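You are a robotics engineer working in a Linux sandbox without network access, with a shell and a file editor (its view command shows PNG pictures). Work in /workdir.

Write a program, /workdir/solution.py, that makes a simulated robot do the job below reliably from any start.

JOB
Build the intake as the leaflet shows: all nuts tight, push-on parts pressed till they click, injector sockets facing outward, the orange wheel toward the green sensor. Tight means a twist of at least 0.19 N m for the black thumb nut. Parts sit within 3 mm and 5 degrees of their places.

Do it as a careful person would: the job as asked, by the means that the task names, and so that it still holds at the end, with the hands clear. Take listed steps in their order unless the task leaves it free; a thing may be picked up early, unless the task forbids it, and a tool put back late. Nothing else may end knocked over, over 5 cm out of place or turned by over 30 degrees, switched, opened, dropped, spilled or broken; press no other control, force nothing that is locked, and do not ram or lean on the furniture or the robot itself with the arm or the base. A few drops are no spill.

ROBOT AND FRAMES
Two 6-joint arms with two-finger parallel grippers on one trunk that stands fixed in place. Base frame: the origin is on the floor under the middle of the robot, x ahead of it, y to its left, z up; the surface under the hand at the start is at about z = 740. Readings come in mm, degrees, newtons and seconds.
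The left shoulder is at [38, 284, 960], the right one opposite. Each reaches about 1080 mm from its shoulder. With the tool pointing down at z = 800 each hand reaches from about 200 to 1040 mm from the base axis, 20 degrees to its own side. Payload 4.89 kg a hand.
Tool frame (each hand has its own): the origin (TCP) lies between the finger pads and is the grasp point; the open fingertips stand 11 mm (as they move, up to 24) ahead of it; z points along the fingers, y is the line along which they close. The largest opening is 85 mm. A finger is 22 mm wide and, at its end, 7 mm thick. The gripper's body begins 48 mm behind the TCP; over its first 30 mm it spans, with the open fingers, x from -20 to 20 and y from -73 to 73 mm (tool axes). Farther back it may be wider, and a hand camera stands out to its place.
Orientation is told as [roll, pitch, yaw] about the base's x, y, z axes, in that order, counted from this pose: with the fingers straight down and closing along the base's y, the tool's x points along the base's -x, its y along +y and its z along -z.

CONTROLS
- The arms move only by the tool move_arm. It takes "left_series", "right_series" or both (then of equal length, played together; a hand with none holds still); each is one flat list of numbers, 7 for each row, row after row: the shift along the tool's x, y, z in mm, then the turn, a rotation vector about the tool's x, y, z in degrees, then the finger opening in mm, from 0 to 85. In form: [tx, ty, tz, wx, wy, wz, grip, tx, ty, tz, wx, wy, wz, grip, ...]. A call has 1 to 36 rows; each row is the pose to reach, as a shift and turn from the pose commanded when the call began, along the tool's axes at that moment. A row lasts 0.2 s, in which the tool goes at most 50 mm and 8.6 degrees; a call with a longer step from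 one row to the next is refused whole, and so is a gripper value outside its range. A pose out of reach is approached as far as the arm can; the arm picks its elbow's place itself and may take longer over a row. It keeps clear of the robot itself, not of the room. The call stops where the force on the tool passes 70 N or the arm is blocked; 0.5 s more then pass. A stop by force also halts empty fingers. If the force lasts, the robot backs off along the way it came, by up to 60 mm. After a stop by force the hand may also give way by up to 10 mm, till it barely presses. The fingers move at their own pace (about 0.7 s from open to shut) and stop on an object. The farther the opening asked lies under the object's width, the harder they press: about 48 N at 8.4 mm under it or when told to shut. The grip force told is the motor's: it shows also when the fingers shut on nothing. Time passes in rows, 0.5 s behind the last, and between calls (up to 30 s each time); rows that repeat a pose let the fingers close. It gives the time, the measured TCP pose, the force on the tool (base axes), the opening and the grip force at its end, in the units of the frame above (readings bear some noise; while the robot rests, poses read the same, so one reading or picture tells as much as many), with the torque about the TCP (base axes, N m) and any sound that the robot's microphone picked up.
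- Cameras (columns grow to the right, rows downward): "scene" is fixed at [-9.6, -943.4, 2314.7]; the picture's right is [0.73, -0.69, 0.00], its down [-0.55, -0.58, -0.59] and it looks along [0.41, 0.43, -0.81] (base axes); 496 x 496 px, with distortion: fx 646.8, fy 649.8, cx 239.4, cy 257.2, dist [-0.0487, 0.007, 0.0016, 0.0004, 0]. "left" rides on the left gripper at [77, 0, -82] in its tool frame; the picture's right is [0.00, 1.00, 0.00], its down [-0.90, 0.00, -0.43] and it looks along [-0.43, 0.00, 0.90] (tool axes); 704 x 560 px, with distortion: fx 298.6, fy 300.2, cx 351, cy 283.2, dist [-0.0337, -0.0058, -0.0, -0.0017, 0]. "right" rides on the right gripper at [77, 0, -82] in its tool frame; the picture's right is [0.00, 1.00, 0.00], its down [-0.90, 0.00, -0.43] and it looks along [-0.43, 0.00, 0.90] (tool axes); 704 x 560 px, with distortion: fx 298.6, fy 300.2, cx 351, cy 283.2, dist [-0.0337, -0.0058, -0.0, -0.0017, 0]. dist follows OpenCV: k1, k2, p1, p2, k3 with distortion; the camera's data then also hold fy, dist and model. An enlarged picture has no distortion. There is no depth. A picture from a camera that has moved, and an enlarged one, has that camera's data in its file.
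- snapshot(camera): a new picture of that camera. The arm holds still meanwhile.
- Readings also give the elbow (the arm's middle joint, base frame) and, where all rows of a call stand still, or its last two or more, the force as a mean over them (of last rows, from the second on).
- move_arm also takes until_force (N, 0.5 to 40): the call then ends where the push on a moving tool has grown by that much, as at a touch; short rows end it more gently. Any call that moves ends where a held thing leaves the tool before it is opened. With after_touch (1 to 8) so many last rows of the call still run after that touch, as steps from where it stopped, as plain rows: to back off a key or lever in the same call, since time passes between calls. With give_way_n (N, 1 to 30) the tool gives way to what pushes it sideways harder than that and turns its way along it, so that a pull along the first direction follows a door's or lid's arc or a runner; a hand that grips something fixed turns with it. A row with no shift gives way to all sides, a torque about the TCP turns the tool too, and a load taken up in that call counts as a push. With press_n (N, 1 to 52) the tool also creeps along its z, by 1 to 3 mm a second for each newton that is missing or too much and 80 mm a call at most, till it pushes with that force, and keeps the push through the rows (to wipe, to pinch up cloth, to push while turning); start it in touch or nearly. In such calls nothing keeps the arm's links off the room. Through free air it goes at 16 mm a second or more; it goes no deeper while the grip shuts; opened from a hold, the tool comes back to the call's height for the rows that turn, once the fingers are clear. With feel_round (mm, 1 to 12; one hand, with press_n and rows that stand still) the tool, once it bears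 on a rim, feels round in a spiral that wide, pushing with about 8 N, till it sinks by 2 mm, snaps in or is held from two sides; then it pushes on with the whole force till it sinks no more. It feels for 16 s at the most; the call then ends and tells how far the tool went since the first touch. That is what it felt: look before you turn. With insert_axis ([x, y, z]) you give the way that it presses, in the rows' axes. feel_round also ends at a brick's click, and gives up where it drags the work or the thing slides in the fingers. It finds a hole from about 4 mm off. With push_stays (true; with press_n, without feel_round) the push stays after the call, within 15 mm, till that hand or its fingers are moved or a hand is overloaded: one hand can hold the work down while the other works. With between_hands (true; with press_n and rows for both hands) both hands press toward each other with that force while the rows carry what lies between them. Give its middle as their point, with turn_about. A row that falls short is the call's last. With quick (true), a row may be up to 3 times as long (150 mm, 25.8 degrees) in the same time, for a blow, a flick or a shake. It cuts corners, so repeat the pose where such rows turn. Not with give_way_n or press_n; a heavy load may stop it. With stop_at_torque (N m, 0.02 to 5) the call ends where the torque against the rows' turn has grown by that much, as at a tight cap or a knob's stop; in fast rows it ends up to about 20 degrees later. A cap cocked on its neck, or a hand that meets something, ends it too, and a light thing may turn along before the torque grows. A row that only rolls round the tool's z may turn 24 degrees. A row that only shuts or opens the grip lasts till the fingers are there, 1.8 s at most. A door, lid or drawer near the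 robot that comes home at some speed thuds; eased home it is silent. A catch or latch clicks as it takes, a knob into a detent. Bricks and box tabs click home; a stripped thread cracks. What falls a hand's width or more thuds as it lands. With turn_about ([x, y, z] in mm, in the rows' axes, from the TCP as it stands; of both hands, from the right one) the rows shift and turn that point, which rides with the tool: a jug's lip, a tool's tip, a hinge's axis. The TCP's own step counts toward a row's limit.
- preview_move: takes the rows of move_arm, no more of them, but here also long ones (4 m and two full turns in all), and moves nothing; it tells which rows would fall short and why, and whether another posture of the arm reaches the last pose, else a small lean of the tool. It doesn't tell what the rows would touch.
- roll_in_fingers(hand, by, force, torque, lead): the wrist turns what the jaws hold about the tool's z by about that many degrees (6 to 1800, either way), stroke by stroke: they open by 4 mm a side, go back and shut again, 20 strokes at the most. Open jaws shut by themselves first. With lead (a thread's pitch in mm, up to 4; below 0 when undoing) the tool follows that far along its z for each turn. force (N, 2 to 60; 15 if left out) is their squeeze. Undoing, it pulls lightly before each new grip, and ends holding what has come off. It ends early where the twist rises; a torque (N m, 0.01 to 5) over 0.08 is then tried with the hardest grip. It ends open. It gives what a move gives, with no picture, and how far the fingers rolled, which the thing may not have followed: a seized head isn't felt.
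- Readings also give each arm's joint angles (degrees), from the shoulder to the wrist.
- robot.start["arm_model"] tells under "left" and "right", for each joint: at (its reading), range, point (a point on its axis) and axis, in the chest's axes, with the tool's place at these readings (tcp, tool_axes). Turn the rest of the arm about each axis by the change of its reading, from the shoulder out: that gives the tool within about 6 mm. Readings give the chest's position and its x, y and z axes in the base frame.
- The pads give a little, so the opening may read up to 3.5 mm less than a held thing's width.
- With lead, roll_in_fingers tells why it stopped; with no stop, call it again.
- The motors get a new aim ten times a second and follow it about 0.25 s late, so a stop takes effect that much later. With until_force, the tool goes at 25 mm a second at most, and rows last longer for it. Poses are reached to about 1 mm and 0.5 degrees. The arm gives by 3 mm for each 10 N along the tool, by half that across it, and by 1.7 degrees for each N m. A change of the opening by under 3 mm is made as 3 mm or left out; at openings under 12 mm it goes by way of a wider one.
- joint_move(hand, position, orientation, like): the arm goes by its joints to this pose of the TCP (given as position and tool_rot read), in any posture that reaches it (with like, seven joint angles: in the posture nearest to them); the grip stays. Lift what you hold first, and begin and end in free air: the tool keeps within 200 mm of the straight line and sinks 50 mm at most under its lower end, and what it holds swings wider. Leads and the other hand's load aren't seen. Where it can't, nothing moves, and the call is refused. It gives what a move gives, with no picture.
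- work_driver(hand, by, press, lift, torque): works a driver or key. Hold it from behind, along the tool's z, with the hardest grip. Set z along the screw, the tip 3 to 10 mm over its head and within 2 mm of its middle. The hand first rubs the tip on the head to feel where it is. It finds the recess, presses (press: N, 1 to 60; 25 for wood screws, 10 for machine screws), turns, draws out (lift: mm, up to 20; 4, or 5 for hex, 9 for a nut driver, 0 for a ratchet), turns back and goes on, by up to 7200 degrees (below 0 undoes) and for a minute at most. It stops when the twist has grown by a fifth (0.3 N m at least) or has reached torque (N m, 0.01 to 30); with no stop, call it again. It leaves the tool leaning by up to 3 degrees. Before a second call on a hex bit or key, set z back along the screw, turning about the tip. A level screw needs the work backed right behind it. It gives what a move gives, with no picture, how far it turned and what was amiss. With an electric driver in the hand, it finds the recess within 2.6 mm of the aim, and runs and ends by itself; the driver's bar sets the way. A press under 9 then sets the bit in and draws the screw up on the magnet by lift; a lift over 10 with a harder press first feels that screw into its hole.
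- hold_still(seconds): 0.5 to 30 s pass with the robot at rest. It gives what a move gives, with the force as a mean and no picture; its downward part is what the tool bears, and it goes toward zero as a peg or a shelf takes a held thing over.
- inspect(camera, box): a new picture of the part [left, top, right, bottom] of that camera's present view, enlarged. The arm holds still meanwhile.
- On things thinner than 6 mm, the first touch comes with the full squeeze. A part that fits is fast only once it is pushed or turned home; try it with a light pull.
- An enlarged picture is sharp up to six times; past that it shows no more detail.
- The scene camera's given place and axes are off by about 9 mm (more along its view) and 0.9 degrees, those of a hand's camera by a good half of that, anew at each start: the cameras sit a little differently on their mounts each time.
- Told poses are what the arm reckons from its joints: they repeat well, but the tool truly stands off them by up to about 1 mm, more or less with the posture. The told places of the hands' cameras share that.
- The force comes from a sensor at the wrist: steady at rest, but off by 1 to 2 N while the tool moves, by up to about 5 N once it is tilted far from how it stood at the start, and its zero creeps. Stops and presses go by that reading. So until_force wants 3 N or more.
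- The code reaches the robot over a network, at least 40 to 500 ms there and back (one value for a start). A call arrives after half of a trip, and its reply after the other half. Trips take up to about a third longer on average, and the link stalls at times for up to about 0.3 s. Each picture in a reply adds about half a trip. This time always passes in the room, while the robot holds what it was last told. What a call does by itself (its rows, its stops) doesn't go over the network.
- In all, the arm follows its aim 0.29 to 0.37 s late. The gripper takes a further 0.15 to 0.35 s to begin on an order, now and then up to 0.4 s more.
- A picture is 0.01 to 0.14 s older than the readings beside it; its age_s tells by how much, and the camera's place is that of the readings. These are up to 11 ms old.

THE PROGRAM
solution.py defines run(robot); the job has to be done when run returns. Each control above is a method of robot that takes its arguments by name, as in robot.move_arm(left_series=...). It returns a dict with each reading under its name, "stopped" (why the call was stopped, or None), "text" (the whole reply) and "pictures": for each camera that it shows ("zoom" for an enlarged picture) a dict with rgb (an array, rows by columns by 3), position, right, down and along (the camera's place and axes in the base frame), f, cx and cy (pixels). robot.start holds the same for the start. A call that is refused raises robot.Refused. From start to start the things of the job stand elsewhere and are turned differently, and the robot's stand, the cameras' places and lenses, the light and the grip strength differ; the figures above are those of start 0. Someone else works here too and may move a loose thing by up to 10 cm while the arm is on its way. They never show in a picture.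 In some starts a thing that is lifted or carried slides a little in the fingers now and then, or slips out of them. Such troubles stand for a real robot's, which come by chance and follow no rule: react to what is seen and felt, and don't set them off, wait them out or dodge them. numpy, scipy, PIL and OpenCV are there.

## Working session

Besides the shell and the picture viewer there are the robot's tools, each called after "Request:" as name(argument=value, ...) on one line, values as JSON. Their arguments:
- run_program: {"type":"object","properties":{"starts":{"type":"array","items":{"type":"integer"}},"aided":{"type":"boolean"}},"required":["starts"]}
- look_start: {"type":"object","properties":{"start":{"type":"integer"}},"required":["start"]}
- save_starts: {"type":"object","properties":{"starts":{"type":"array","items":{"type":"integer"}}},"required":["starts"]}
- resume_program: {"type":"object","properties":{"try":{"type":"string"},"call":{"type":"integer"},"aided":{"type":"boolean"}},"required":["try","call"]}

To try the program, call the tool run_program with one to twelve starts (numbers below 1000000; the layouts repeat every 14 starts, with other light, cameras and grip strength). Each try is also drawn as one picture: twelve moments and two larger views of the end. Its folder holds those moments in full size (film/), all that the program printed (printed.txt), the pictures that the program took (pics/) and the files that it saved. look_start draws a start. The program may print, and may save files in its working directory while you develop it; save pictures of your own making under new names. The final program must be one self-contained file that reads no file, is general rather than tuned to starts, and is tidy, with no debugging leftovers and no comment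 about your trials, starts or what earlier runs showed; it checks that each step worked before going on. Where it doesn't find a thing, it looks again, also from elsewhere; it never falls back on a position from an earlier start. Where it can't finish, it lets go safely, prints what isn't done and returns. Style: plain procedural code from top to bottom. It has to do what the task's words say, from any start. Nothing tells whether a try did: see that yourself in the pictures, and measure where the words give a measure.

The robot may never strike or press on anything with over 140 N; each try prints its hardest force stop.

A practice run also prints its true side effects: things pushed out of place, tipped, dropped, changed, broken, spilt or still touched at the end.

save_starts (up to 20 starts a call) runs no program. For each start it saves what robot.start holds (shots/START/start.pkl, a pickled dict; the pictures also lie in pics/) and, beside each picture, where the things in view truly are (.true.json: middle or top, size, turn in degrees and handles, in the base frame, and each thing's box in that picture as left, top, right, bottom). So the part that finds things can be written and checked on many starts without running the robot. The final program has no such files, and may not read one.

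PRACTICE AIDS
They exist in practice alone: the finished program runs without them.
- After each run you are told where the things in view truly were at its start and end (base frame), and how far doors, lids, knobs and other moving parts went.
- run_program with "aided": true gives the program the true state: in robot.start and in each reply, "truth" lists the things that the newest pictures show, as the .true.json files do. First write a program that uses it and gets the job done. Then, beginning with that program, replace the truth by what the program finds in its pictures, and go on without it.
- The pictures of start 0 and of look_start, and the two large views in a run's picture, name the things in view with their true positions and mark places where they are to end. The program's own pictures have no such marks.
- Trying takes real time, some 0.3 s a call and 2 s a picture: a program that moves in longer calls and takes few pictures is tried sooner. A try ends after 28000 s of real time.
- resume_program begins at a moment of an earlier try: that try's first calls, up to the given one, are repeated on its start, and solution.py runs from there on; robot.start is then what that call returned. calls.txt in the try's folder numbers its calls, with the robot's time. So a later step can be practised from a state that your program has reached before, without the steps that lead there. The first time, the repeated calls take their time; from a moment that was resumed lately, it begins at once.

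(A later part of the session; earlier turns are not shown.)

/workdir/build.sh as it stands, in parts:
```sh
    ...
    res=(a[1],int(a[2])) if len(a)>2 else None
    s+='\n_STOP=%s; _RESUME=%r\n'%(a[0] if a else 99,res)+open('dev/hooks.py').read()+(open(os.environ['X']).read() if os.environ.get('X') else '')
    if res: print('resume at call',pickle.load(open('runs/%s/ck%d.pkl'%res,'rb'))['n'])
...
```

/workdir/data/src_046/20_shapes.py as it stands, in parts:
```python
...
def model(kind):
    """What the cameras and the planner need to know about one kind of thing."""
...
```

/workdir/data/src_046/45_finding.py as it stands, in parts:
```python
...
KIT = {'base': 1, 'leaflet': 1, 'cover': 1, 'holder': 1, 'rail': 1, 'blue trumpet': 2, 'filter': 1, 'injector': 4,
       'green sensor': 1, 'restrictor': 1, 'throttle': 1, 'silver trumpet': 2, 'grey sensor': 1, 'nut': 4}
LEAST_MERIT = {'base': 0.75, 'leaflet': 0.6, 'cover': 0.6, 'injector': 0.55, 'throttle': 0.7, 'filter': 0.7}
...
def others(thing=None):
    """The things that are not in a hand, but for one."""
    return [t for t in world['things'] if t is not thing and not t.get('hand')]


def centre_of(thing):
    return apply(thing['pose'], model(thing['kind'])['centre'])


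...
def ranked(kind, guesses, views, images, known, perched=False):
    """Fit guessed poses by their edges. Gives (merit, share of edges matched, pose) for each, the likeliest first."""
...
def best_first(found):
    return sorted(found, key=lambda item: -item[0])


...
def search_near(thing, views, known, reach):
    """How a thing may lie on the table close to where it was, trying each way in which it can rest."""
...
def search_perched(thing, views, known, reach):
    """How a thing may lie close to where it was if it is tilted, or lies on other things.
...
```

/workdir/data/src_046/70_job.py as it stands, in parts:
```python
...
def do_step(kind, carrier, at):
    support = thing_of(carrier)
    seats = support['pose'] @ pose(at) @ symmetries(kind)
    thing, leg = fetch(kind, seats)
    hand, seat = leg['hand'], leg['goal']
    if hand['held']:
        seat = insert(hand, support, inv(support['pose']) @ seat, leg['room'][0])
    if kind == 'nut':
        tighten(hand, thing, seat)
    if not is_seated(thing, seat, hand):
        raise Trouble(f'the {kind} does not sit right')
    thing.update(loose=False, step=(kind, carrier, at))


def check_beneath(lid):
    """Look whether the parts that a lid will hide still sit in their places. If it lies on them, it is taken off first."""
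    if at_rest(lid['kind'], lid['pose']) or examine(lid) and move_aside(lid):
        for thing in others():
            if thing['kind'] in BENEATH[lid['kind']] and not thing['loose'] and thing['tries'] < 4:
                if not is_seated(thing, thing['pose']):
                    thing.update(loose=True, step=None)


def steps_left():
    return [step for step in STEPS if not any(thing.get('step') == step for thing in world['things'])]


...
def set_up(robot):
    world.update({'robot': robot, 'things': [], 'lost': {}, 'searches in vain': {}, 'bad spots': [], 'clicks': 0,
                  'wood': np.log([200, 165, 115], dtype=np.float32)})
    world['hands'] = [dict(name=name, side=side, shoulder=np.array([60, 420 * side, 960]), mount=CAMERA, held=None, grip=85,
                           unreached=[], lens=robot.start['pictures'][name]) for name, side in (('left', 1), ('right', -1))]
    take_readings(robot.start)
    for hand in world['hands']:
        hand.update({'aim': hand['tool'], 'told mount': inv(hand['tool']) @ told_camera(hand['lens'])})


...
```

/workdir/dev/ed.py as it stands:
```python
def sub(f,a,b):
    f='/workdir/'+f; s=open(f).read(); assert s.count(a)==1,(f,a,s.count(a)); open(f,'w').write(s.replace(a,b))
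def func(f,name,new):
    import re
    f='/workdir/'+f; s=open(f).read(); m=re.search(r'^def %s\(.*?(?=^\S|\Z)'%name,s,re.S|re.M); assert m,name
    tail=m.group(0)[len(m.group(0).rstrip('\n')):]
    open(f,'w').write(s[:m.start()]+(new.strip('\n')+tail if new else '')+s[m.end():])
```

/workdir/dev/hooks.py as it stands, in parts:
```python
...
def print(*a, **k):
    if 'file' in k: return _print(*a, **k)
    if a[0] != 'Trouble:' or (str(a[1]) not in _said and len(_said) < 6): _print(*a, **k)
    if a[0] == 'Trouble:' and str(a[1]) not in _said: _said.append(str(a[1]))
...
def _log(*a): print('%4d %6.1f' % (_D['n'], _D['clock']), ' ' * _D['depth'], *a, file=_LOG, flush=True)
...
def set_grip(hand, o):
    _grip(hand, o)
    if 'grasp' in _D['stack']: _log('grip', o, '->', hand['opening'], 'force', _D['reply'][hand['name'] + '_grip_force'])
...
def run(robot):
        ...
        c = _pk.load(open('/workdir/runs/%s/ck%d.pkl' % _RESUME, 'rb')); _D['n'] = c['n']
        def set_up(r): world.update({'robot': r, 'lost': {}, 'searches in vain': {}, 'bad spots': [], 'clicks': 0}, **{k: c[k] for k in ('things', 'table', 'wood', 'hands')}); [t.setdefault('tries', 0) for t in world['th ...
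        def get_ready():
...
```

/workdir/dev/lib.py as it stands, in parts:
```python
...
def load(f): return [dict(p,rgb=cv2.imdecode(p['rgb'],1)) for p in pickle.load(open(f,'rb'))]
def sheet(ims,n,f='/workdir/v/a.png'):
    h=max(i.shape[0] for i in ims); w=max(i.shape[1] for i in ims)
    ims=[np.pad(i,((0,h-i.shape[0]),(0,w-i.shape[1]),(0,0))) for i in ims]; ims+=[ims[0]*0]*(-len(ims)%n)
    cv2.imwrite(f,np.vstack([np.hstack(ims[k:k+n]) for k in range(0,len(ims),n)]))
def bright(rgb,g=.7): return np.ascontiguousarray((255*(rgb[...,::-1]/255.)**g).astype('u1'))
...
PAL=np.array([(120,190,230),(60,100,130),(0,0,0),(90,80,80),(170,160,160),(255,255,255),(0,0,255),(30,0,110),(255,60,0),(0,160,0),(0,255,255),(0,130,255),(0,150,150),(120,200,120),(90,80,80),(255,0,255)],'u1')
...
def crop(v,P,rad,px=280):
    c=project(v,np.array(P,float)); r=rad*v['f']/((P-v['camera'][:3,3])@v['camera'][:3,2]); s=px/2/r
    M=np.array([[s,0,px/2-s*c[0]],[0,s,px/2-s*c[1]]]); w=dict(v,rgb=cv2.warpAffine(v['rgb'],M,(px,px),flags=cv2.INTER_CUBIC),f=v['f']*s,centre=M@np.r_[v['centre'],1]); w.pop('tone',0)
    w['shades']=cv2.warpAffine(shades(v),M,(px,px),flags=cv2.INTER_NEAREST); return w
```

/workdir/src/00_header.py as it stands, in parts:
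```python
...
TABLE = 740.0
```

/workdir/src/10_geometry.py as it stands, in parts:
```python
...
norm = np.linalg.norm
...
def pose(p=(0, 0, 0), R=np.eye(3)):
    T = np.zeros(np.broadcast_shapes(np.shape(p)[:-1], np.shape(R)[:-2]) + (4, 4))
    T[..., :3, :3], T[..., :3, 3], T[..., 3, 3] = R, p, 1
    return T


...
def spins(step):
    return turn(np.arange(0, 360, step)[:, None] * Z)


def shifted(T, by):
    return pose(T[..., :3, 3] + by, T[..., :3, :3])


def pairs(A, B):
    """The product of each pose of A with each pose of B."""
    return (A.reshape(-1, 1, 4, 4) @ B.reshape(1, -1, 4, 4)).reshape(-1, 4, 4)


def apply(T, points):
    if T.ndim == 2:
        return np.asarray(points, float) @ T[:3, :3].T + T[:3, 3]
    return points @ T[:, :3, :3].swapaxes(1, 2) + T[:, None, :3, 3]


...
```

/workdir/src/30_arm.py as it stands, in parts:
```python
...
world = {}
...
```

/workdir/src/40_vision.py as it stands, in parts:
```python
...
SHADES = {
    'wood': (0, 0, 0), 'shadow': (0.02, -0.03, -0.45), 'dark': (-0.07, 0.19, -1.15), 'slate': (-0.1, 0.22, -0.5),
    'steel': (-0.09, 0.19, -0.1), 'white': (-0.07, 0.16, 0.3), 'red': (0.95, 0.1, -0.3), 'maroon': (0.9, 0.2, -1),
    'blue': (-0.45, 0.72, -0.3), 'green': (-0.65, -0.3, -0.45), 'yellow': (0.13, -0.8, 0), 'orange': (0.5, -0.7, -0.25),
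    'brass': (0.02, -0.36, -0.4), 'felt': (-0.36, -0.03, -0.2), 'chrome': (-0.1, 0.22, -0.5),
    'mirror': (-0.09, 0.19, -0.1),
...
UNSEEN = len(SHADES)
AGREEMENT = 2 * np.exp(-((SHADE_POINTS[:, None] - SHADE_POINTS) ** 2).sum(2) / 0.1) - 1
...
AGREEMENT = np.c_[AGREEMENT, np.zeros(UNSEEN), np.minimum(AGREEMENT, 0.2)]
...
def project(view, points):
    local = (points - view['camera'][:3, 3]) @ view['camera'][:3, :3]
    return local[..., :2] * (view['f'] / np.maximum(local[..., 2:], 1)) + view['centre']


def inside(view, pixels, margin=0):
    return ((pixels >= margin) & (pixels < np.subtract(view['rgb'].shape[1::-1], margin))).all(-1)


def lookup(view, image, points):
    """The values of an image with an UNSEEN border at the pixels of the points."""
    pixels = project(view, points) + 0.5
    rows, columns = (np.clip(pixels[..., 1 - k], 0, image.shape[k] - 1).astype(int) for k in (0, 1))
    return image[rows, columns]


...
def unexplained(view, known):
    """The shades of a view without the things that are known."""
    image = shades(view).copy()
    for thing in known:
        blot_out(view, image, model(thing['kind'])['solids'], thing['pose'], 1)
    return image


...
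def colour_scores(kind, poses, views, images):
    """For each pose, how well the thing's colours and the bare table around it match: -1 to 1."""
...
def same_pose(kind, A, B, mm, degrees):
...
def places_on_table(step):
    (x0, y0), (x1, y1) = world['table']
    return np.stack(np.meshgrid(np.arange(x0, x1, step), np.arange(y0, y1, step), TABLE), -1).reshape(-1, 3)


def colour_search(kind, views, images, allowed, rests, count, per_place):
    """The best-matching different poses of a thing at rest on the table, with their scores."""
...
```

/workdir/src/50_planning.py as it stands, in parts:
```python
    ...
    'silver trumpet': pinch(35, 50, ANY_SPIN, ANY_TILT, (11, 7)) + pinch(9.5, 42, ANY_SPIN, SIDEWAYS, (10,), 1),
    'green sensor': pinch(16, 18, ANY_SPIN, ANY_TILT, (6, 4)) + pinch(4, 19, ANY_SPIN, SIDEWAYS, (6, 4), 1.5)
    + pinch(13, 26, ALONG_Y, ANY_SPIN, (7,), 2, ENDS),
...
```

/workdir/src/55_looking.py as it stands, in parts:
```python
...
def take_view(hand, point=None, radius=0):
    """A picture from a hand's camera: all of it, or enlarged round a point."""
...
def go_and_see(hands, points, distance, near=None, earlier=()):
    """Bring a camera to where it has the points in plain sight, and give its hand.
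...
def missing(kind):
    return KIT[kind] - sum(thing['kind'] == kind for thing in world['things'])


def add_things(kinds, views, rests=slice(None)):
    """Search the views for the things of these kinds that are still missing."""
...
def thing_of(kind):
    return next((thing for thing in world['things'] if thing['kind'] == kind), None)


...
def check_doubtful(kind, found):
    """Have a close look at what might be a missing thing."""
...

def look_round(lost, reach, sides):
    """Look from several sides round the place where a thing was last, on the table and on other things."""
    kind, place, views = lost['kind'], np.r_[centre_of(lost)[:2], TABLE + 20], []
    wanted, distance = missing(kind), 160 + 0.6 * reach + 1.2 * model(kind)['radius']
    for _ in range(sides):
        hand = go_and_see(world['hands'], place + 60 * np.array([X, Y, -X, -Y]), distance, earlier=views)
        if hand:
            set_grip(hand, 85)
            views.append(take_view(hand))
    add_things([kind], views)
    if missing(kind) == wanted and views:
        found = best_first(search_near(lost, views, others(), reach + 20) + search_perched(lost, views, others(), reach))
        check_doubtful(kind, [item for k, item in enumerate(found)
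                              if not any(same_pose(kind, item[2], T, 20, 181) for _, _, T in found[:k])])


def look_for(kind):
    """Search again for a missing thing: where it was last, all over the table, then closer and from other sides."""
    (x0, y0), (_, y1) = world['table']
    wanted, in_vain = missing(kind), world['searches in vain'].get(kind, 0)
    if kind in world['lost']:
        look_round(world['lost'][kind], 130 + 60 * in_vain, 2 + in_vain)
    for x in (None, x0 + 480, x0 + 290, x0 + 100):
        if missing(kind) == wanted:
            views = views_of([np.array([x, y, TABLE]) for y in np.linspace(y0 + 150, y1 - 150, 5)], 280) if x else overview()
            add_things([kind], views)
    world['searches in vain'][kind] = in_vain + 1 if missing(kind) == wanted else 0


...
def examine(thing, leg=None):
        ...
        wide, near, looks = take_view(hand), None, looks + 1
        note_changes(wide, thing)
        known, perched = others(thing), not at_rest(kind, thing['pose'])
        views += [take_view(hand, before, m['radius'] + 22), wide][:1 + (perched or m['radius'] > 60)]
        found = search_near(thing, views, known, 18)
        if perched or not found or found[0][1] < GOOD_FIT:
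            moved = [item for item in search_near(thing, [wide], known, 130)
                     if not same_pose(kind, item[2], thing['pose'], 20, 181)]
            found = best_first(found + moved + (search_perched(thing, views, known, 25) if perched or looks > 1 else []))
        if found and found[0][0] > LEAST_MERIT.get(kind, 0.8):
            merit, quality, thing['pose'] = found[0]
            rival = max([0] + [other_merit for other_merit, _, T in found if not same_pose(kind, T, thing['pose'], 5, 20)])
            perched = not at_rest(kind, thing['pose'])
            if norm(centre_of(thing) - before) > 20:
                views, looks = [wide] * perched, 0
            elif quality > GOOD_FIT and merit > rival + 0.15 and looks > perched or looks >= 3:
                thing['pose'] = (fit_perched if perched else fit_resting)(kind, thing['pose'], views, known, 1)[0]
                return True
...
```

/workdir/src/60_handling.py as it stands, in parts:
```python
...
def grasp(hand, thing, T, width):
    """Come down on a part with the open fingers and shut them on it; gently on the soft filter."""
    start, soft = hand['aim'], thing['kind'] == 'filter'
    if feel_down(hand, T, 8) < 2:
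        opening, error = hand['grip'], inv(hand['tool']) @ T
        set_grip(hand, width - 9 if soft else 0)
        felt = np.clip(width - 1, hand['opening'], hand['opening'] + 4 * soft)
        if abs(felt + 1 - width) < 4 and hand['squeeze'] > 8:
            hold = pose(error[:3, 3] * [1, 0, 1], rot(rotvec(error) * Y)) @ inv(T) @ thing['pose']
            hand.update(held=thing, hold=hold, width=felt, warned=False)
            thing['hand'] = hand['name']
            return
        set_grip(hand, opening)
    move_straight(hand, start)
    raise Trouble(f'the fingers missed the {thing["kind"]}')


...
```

View /workdir/view/a.png

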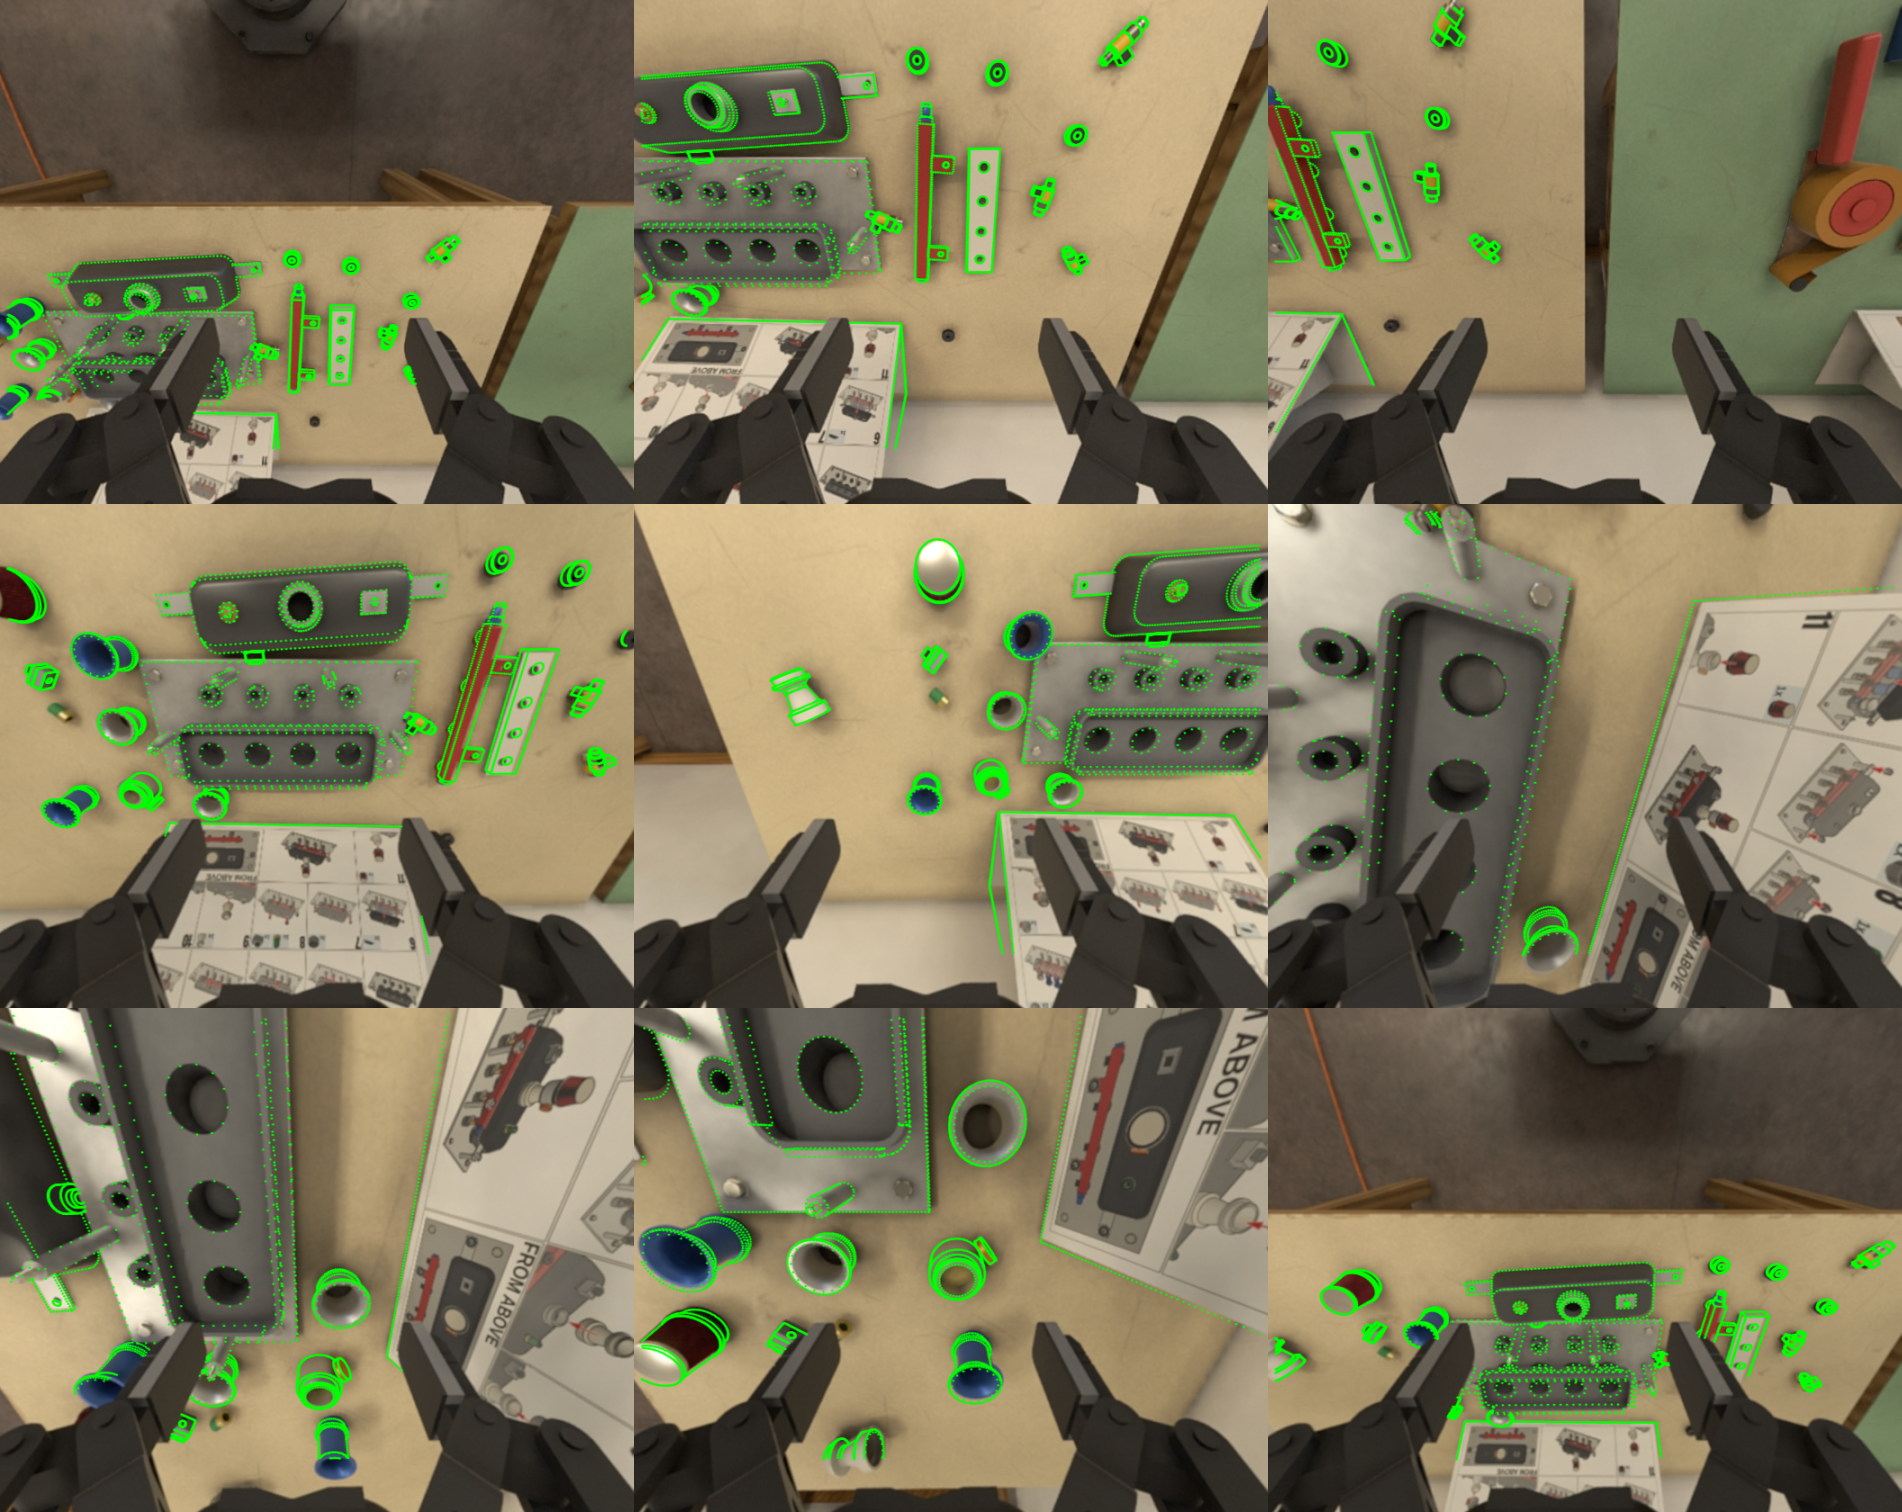

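```bash
cd /workdir && cat > /tmp/t.py <<'P'
__name__='x'
exec(open('/workdir/dev/t_replay.py').read())
vs,w=pickle.load(open('/tmp/s104.pkl','rb')); world.update(w)
known=[t for t in world['things'] if not(t['kind']=='nut' and t['pose'][1,3]<-100)]
def ground(v,u,h=8):
    d=v['camera'][:3,:3]@np.r_[(np.array(u)-v['centre'])/v['f'],1]; e=v['camera'][:3,3]; return e+d*(TABLE+h-e[2])/d[2]
N=ground(vs[1],((948-634)/.9,335/.9)); G=ground(vs[6],((938-634)/.9,(698-504)/.9)); print(N,G)
rows=[]
for P in (N,G):
    a=[];b=[]
    for i,v in enumerate(vs):
        if inside(v,project(v,P),-5):
            v2=dict(v,shades=unexplained(v,known)); c=crop(v2,P,30,190); im=bright(c['rgb'],1); cv2.putText(im,str(i),(3,15),0,.6,(255,0,255),2); a.append(im); b.append(PAL[np.minimum(c['shades'],15)])
    rows+=a+[a[0]*0]*(9-len(a))+b+[a[0]*0]*(9-len(a))
sheet(rows,9,'/workdir/view/a.png')
images=[unexplained(v,known) for v in vs]
for kind,P in (('nut',N),('green sensor',G)):
    m=model(kind); print(kind,list(SHADES)[np.bincount(m['colours']).argmax()],len(m['rests']))
    print([ (round(s,2),T[:3,3].round()) for s,T in colour_search(kind,vs,images,lambda p:norm((p-P)[:,:2],axis=1)<40,m['rests'][:1],3,3)])
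P
OMP_NUM_THREADS=1 python /tmp/t.py | cut -c1-900
```

```text
[1041.09  126.21  748.  ] [ 806.95 -489.6   748.  ]
nut dark 3
[(np.float64(0.35), array([1044.,  126.,  740.])), (np.float64(0.33), array([1038.,  128.,  740.])), (np.float64(0.3), array([1047.,  125.,  740.]))]
green sensor green 3
[(np.float64(0.35), array([ 812., -478.,  750.])), (np.float64(0.13), array([ 818., -484.,  750.])), (np.float64(0.15), array([ 802., -473.,  750.]))]
```

View /workdir/view/a.png

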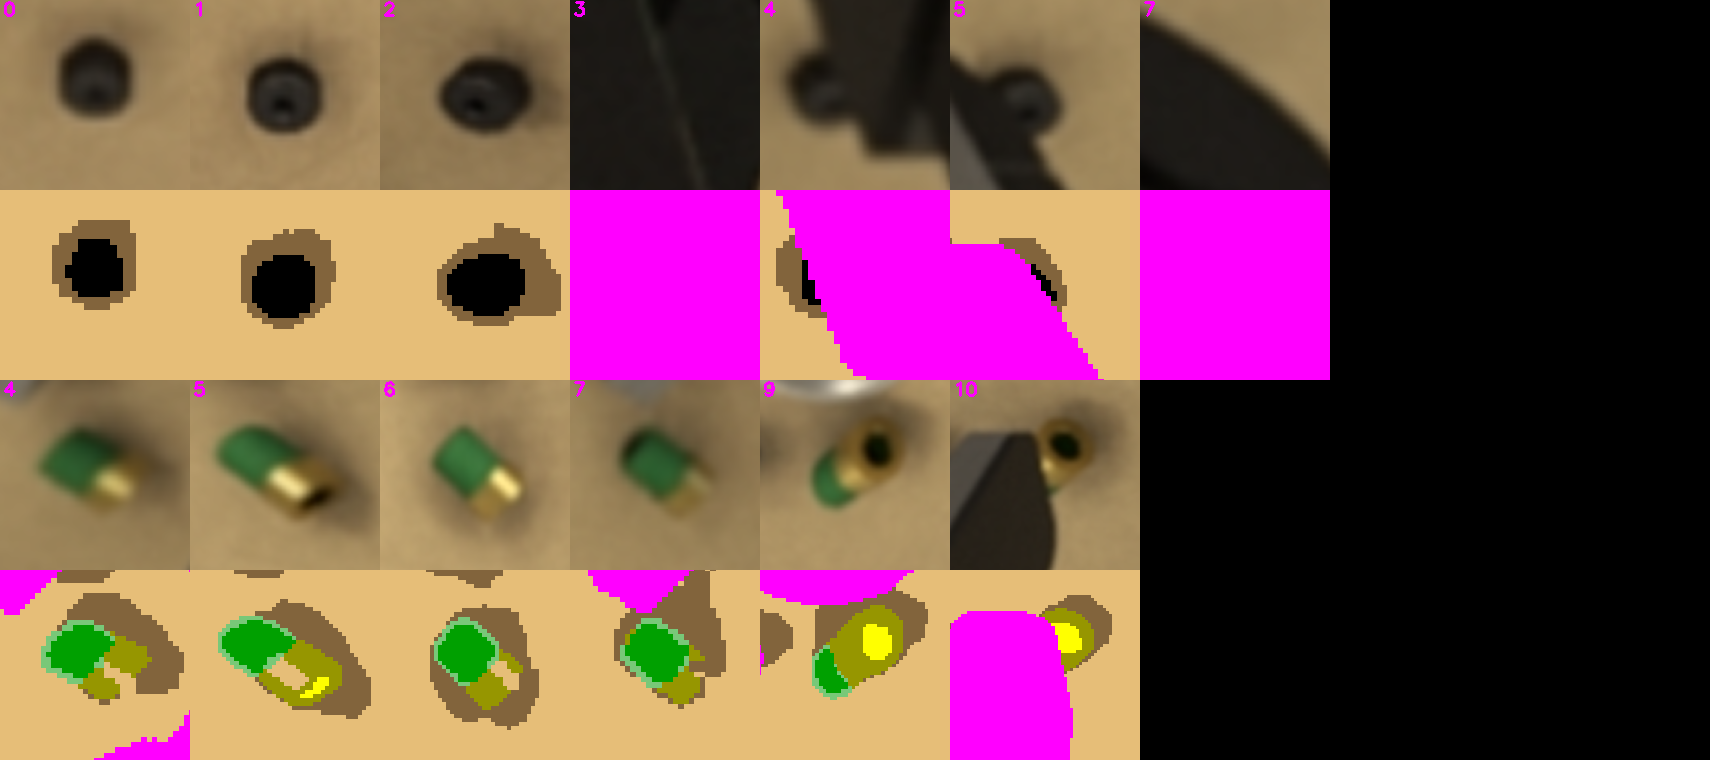

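```bash
cd /workdir && cat > /tmp/t.py <<'P'
__name__='x'
exec(open('/workdir/dev/t_replay.py').read())
vs,w=pickle.load(open('/tmp/s104.pkl','rb')); world.update(w)
known=[t for t in world['things'] if not(t['kind']=='nut' and t['pose'][1,3]<-100)]
images=[unexplained(v,known) for v in vs]
for kind,P in (('nut',np.array([1041.,126,740])),('green sensor',np.array([807.,-490,740]))):
    m=model(kind); print(kind,[ (r[2,:3].round(2).tolist(),apply(r,m['centre']).round(1).tolist()) for r in m['rests']])
    for k,r in enumerate(m['rests']):
        g=np.array([[x,y,0] for x in np.arange(-12,13,1.5) for y in np.arange(-12,13,1.5)])+P
        poses=pairs(pose(g),pairs(spins(10),r)); s=colour_scores(kind,poses,vs,images); T=poses[s.argmax()]
        print(' rest',k,s.max().round(2),apply(T,m['centre']).round(),[round(colour_scores(kind,T[None],[v],[im])[0],2) for v,im in zip(vs,images)])
        print('   ',[(round(a,2),round(b,2)) for a,b,_ in ranked(kind,[T],vs,images,known)])
    places=places_on_table(2.5+m['radius']/20); places=places[norm((places-P)[:,:2],axis=1)<25]; probes=places+apply(m['rests'][0],m['centre']); main=np.bincount(m['colours']).argmax()
    votes,voters=np.zeros((2,len(places)))
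    for view,image in zip(vs,images):
        mask=cv2.morphologyEx((AGREEMENT[main][image]>0.3).astype(np.uint8),cv2.MORPH_OPEN,np.ones((3,3))); width=int(view['f']/350*(4+m['radius']/5))
        seen=lookup(view,image,probes)!=UNSEEN; votes+=seen*lookup(view,cv2.dilate(mask,np.ones((width,width))),probes); voters+=seen
    print(places[votes>.5*voters][:,:2].round().tolist())
print([(round(s,2),T[:2,3].round().tolist()) for s,T in colour_search('nut',vs,[unexplained(v,[t for t in known if t['kind']!='nut']) for v in vs],on_table,model('nut')['rests'][:1],14,3)])
P
OMP_NUM_THREADS=1 python /tmp/t.py | sed 's/np.float64//g' | cut -c1-1200
```

```text
nut [([0.0, 0.0, 1.0], [0.0, 0.0, 7.5]), ([-0.0, 0.0, -1.0], [0.0, 0.0, 7.5]), ([-1.0, 0.0, 0.0], [0.0, 0.0, 11.6])]
 rest 0 0.41 [1044.  124.  748.] [(0.07), (0.43), (0.23), (0.0), (0.03), (-0.02), (0.0), (0.0), (0.37), (0.0), (0.0)]
    [((0.71), (0.43))]
 rest 1 0.43 [1046.  124.  748.] [(0.1), (0.36), (0.3), (0.0), (0.02), (-0.08), (0.0), (0.0), (0.46), (0.0), (0.0)]
    [((0.85), (0.5))]
 rest 2 0.42 [1044.  124.  752.] [(0.09), (0.36), (0.18), (0.0), (0.01), (-0.04), (0.0), (0.0), (0.55), (0.0), (0.0)]
    [((0.61), (0.36))]
[[1046.0, 113.0], [1049.0, 113.0], [1030.0, 116.0], [1034.0, 116.0], [1037.0, 116.0], [1040.0, 116.0], [1043.0, 116.0], [1046.0, 116.0], [1049.0, 116.0], [1053.0, 116.0], [1056.0, 116.0], [1034.0, 119.0], [1037.0, 119.0], [1040.0, 119.0], [1043.0, 119.0], [1046.0, 119.0], [1049.0, 119.0], [1053.0, 119.0], [1056.0, 119.0], [1030.0, 122.0], [1034.0, 122.0], [1037.0, 122.0], [1040.0, 122.0], [1043.0, 122.0], [1046.0, 122.0], [1049.0, 122.0], [1053.0, 122.0], [1056.0, 122.0], [1027.0, 125.0], [1030.0, 125.0], [1034.0, 125.0], [1037.0, 125.0], [1040.0, 125.0], [1043.0, 125.0], [1046.0, 125.0], [1049.0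, 125.0], [1053.0, 125.0], [1056.0, 125.0], [1027.0, 129.0], [1030.0, 129.0], [1034.0, 129.0], [1037.0, 129.0], [1040.0, 129.0], [1043.0, 129.0], [1046.0, 129.0], [1049.0, 129.0], [1053.0, 129.0], [1056.0, 129.0], [1027.0, 132.0], [1030.0, 132.0], [1034.0, 132.0], [1037.0, 132.0], [1040.0, 132.0], [1043.0, 132.0], [1046.0, 132.0], [1049.0, 132.0], [1053.0, 132.0], [1056.0, 132.0], [1027.0, 135.0], [1030.0, 135.0], [1034.0, 135.0], [1037.0, 135.0], [1040.0, 135.0], [1043.0, 135.0], [1046.0, 135.0], [1049.0, 135.0], [1053.0, 135.0], [1056.0, 135.0], [1030.0, 138.0], [1034.0, 138.0], [1037.0, 
green sensor [([-1.0, 0.0, -0.05], [0.0, 0.0, 9.3]), ([0.0, 0.0, 1.0], [0.0, 0.0, 13.0]), ([-0.0, 0.0, -1.0], [0.0, 0.0, 13.0])]
 rest 0 0.28 [ 806. -488.  749.] [(0.01), (0.0), (0.0), (0.0), (0.22), (0.23), (0.45), (0.23), (0.0), (-0.04), (0.01)]
    [((0.75), (0.47))]
 rest 1 -0.02 [ 802. -492.  753.] [(0.0), (0.0), (0.0), (0.0), (-0.1), (-0.02), (0.0), (0.06), (0.0), (-0.12), (0.09)]
    [((0.22), (0.3))]
 rest 2 -0.17 [ 812. -481.  753.] [(-0.04), (0.0), (0.0), (0.0), (-0.22), (-0.2), (-0.13), (-0.12), (0.0), (-0.19), (-0.11)]
    [((0.1), (0.33))]
[[796.0, -503.0], [799.0, -503.0], [803.0, -503.0], [806.0, -503.0], [809.0, -503.0], [793.0, -499.0], [796.0, -499.0], [799.0, -499.0], [803.0, -499.0], [806.0, -499.0], [809.0, -499.0], [813.0, -499.0], [793.0, -496.0], [796.0, -496.0], [799.0, -496.0], [803.0, -496.0], [806.0, -496.0], [809.0, -496.0], [813.0, -496.0], [790.0, -493.0], [793.0, -493.0], [796.0, -493.0], [799.0, -493.0], [803.0, -493.0], [806.0, -493.0], [809.0, -493.0], [790.0, -489.0], [793.0, -489.0], [796.0, -489.0], [799.0, -489.0], [803.0, -489.0], [806.0, -489.0], [809.0, -489.0], [813.0, -489.0], [790.0, -486.0], [793.0, -486.0], [796.0, -486.0], [799.0, -486.0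], [803.0, -486.0], [806.0, -486.0], [809.0, -486.0], [813.0, -486.0], [793.0, -483.0], [796.0, -483.0], [799.0, -483.0], [803.0, -483.0], [806.0, -483.0], [796.0, -480.0], [799.0, -480.0], [803.0, -480.0]]
[((0.66), [638.0, 185.0]), ((0.64), [706.0, 292.0]), ((0.65), [626.0, 91.0]), ((0.51), [729.0, -139.0]), ((0.43), [729.0, -224.0]), ((0.45), [719.0, -97.0]), ((0.42), [725.0, -204.0]), ((0.47), [729.0, -233.0]), ((0.43), [732.0, -150.0]), ((0.49), [722.0, -103.0]), ((0.43), [733.0, -87.0]), ((0.4), [728.0, -159.0]), ((0.41), [730.0, -191.0]), ((0.42), [729.0, -169.0])]
```

```bash
cd /workdir && rm -rf src_047 && cp -r src src_047 && python - <<'P'
exec(open('dev/ed.py').read())
sub('src/45_finding.py',"'silver trumpet': 2, 'grey sensor': 1, 'nut': 4}","'silver trumpet': 2, 'nut': 4, 'grey sensor': 1}")
func('src/55_looking.py','look_round','''
def look_round(lost, in_vain):
    """Look from several sides round the place where a thing was last, more widely after each search in vain.

    It is sought on top of other things only if it may have fallen from a hand, or is nowhere on the table.
    """
    kind, place, views, reach = lost['kind'], np.r_[centre_of(lost)[:2], TABLE + 20], [], 130 + 60 * in_vain
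    wanted, distance = missing(kind), 160 + 0.6 * reach + 1.2 * model(kind)['radius']
    for _ in range(2 + in_vain):
        hand = go_and_see(world['hands'], place + 60 * np.array([X, Y, -X, -Y]), distance, earlier=views)
        if hand:
            set_grip(hand, 85)
            views.append(take_view(hand))
    add_things([kind], views)
    if missing(kind) == wanted and views:
        found = search_near(lost, views, others(), reach + 20)
        if kind in world['handled'] or in_vain:
            found = best_first(found + search_perched(lost, views, others(), reach))
        check_doubtful(kind, [item for k, item in enumerate(found)
                              if not any(same_pose(kind, item[2], T, 20, 181) for _, _, T in found[:k])])
''')
sub('src/55_looking.py',"look_round(world['lost'][kind], 130 + 60 * in_vain, 2 + in_vain)","look_round(world['lost'][kind], in_vain)")
sub('src/55_looking.py',"""            found = best_first(found + moved + (search_perched(thing, views, known, 25) if perched or looks > 1 else []))
""","""            may_perch = perched or looks > 1 and (kind in world['handled'] or thing['tries'] > 2)
            found = best_first(found + moved + (search_perched(thing, views, known, 25) if may_perch else []))
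""")
sub('src/60_handling.py',"""            thing['hand'] = hand['name']
""","""            thing['hand'] = hand['name']
            world['handled'].add(thing['kind'])
""")
sub('src/70_job.py',"""    thing.update(loose=False, step=(kind, carrier, at))
""","""    thing.update(loose=False, step=(kind, carrier, at))
    world['handled'].discard(kind)
""")
sub('src/70_job.py',"""                    thing.update(loose=True, step=None)
""","""                    thing.update(loose=True, step=None)
                    world['handled'].add(thing['kind'])
""")
sub('src/70_job.py',"""    world.update({'robot': robot, 'things': [], 'lost': {}, 'searches in vain': {}, 'bad spots': [], 'clicks': 0,
                  'wood': np.log([200, 165, 115], dtype=np.float32)})""","""    world.update({'robot': robot, 'things': [], 'handled': set(), 'lost': {}, 'searches in vain': {}, 'bad spots': [],
                  'clicks': 0, 'wood': np.log([200, 165, 115], dtype=np.float32)})""")
sub('dev/hooks.py',"world.update({'robot': r, 'lost': {},","world.update({'robot': r, 'handled': set(), 'lost': {},")
P
diff -r src_047 src
cat > dev/x11.py <<'P'

# experiment: false entries for the last nut and the grey sensor, as a poor survey would leave them
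_ready = None
_do2 = do_next_step; _planted = []
def do_next_step():
    kind = steps_left()[0][0]; b = thing_of('base')['pose']
    if kind in ('nut', 'grey sensor', 'green sensor') and kind not in _planted:
        _planted.append(kind); t = next(t for t in world['things'] if t['kind'] == kind and t['loose'])
        at = {'nut': (-95, -30, 0), 'grey sensor': (62, 48, 0), 'green sensor': (-100, 60, 0)}[kind]
        t['pose'] = shifted(t['pose'], (apply(b, at) - centre_of(t)) * [1, 1, 0]); _log('PLANTED', kind, centre_of(t))
    return _do2()
P
X=dev/x11.py ./build.sh 15 048_start96 13
```

```text
diff -r src_047/45_finding.py src/45_finding.py
4c4
<        'green sensor': 1, 'restrictor': 1, 'throttle': 1, 'silver trumpet': 2, 'grey sensor': 1, 'nut': 4}
---
>        'green sensor': 1, 'restrictor': 1, 'throttle': 1, 'silver trumpet': 2, 'nut': 4, 'grey sensor': 1}
diff -r src_047/55_looking.py src/55_looking.py
151,153c151,156
< def look_round(lost, reach, sides):
<     """Look from several sides round the place where a thing was last, on the table and on other things."""
<     kind, place, views = lost['kind'], np.r_[centre_of(lost)[:2], TABLE + 20], []
---
> def look_round(lost, in_vain):
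>     """Look from several sides round the place where a thing was last, more widely after each search in vain.
> 
>     It is sought on top of other things only if it may have fallen from a hand, or is nowhere on the table.
>     """
>     kind, place, views, reach = lost['kind'], np.r_[centre_of(lost)[:2], TABLE + 20], [], 130 + 60 * in_vain
155c158
<     for _ in range(sides):
---
>     for _ in range(2 + in_vain):
162c165,167
<         found = best_first(search_near(lost, views, others(), reach + 20) + search_perched(lost, views, others(), reach))
---
>         found = search_near(lost, views, others(), reach + 20)
>         if kind in world['handled'] or in_vain:
>             found = best_first(found + search_perched(lost, views, others(), reach))
172c177
<         look_round(world['lost'][kind], 130 + 60 * in_vain, 2 + in_vain)
---
>         look_round(world['lost'][kind], in_vain)
232c237,238
<             found = best_first(found + moved + (search_perched(thing, views, known, 25) if perched or looks > 1 else []))
---
>             may_perch = perched or looks > 1 and (kind in world['handled'] or thing['tries'] > 2)
>             found = best_first(found + moved + (search_perched(thing, views, known, 25) if may_perch else []))
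diff -r src_047/60_handling.py src/60_handling.py
26a27
>             world['handled'].add(thing['kind'])
diff -r src_047/70_job.py src/70_job.py
97a98
>     world['handled'].discard(kind)
106a108
>                     world['handled'].add(thing['kind'])
145,146c147,148
<     world.update({'robot': robot, 'things': [], 'lost': {}, 'searches in vain': {}, 'bad spots': [], 'clicks': 0,
<                   'wood': np.log([200, 165, 115], dtype=np.float32)})
---
>     world.update({'robot': robot, 'things': [], 'handled': set(), 'lost': {}, 'searches in vain': {}, 'bad spots': [],
>                   'clicks': 0, 'wood': np.log([200, 165, 115], dtype=np.float32)})
resume at call 432
2318 lines
```

Request:
resume_program(try="048_start96", call=432)

```text
start 96: the program ran to its end; ended at 2086 s after 222 calls; force stops 0; side effects: none; picture: runs/049_start96/film.png
truly, at the start (base frame, mm): red fuel rail middle [745.0, 148.0, 754.0], turned 5.0 degrees; carbon plenum cover middle [546.0, -70.0, 769.0], turned -90.0 degrees; short silver trumpet middle [872.0, -316.0, 758.0], turned -88.0 degrees; long blue trumpet middle [832.0, -109.0, 767.0], turned -161.0 degrees; long blue trumpet middle [719.0, -411.0, 767.0], turned 174.0 degrees; short silver trumpet middle [662.0, -487.0, 758.0], turned 120.0 degrees; fuel injector middle [463.0, 152.0, 748.0], turned 52.0 degrees; fuel injector middle [539.0, 176.0, 748.0], turned 167.0 degrees; fuel injector middle [666.0, 424.0, 748.0], turned -142.0 degrees; fuel injector middle [540.0, 295.0, 748.0], turned -138.0 degrees; black thumb nut middle [542.0, 238.0, 747.0], turned -51.0 degrees; black thumb nut middle [769.0, 359.0, 747.0], turned -57.0 degrees; black thumb nut middle [822.0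, -16.0, 747.0], turned 103.0 degrees; black thumb nut middle [534.0, 389.0, 747.0], turned 157.0 degrees; grey pressure sensor middle [492.0, -315.0, 750.0], turned -23.0 degrees; green temperature sensor middle [803.0, -495.0, 749.0], turned 98.0 degrees
truly, at the end (base frame, mm): red fuel rail middle [666.0, -78.0, 813.0], turned -90.0 degrees; carbon plenum cover middle [758.0, -70.0, 831.0], turned -90.0 degrees; fuel injector middle [675.0, -38.0, 782.0], turned -89.0 degrees; fuel injector middle [675.0, -102.0, 782.0], turned -90.0 degrees; fuel injector middle [675.0, -166.0, 782.0], turned -90.0 degrees; fuel injector middle [675.0, 26.0, 782.0], turned -90.0 degrees; black thumb nut middle [652.0, -134.0, 834.0], turned -3.0 degrees; black thumb nut middle [742.0, 98.0, 813.0], turned 22.0 degrees; black thumb nut middle [742.0, -238.0, 813.0], turned -169.0 degrees; black thumb nut middle [652.0, -6.0, 834.0], turned -134.0 degrees; grey pressure sensor middle [758.0, 12.0, 860.0], turned 90.0 degrees; green temperature sensor middle [758.0, -152.0, 860.0], turned -24.0 degrees; white restrictor middle [524.0, -464.0, 764.0], turned -105.0 degrees; throttle body middle [603.0, -325.0, 758.0], turned -178.0 degrees; red air filter middle [582.0, -594.0, 767.0], turned 22.0 degrees; leaflet middle [996.0, -50.0, 873.0], turned -90.0 degrees
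Trouble: the nut is not where it seemed to be
Trouble: the grey sensor is not where it seemed to be
Trouble: the green sensor is not where it seemed to be
```

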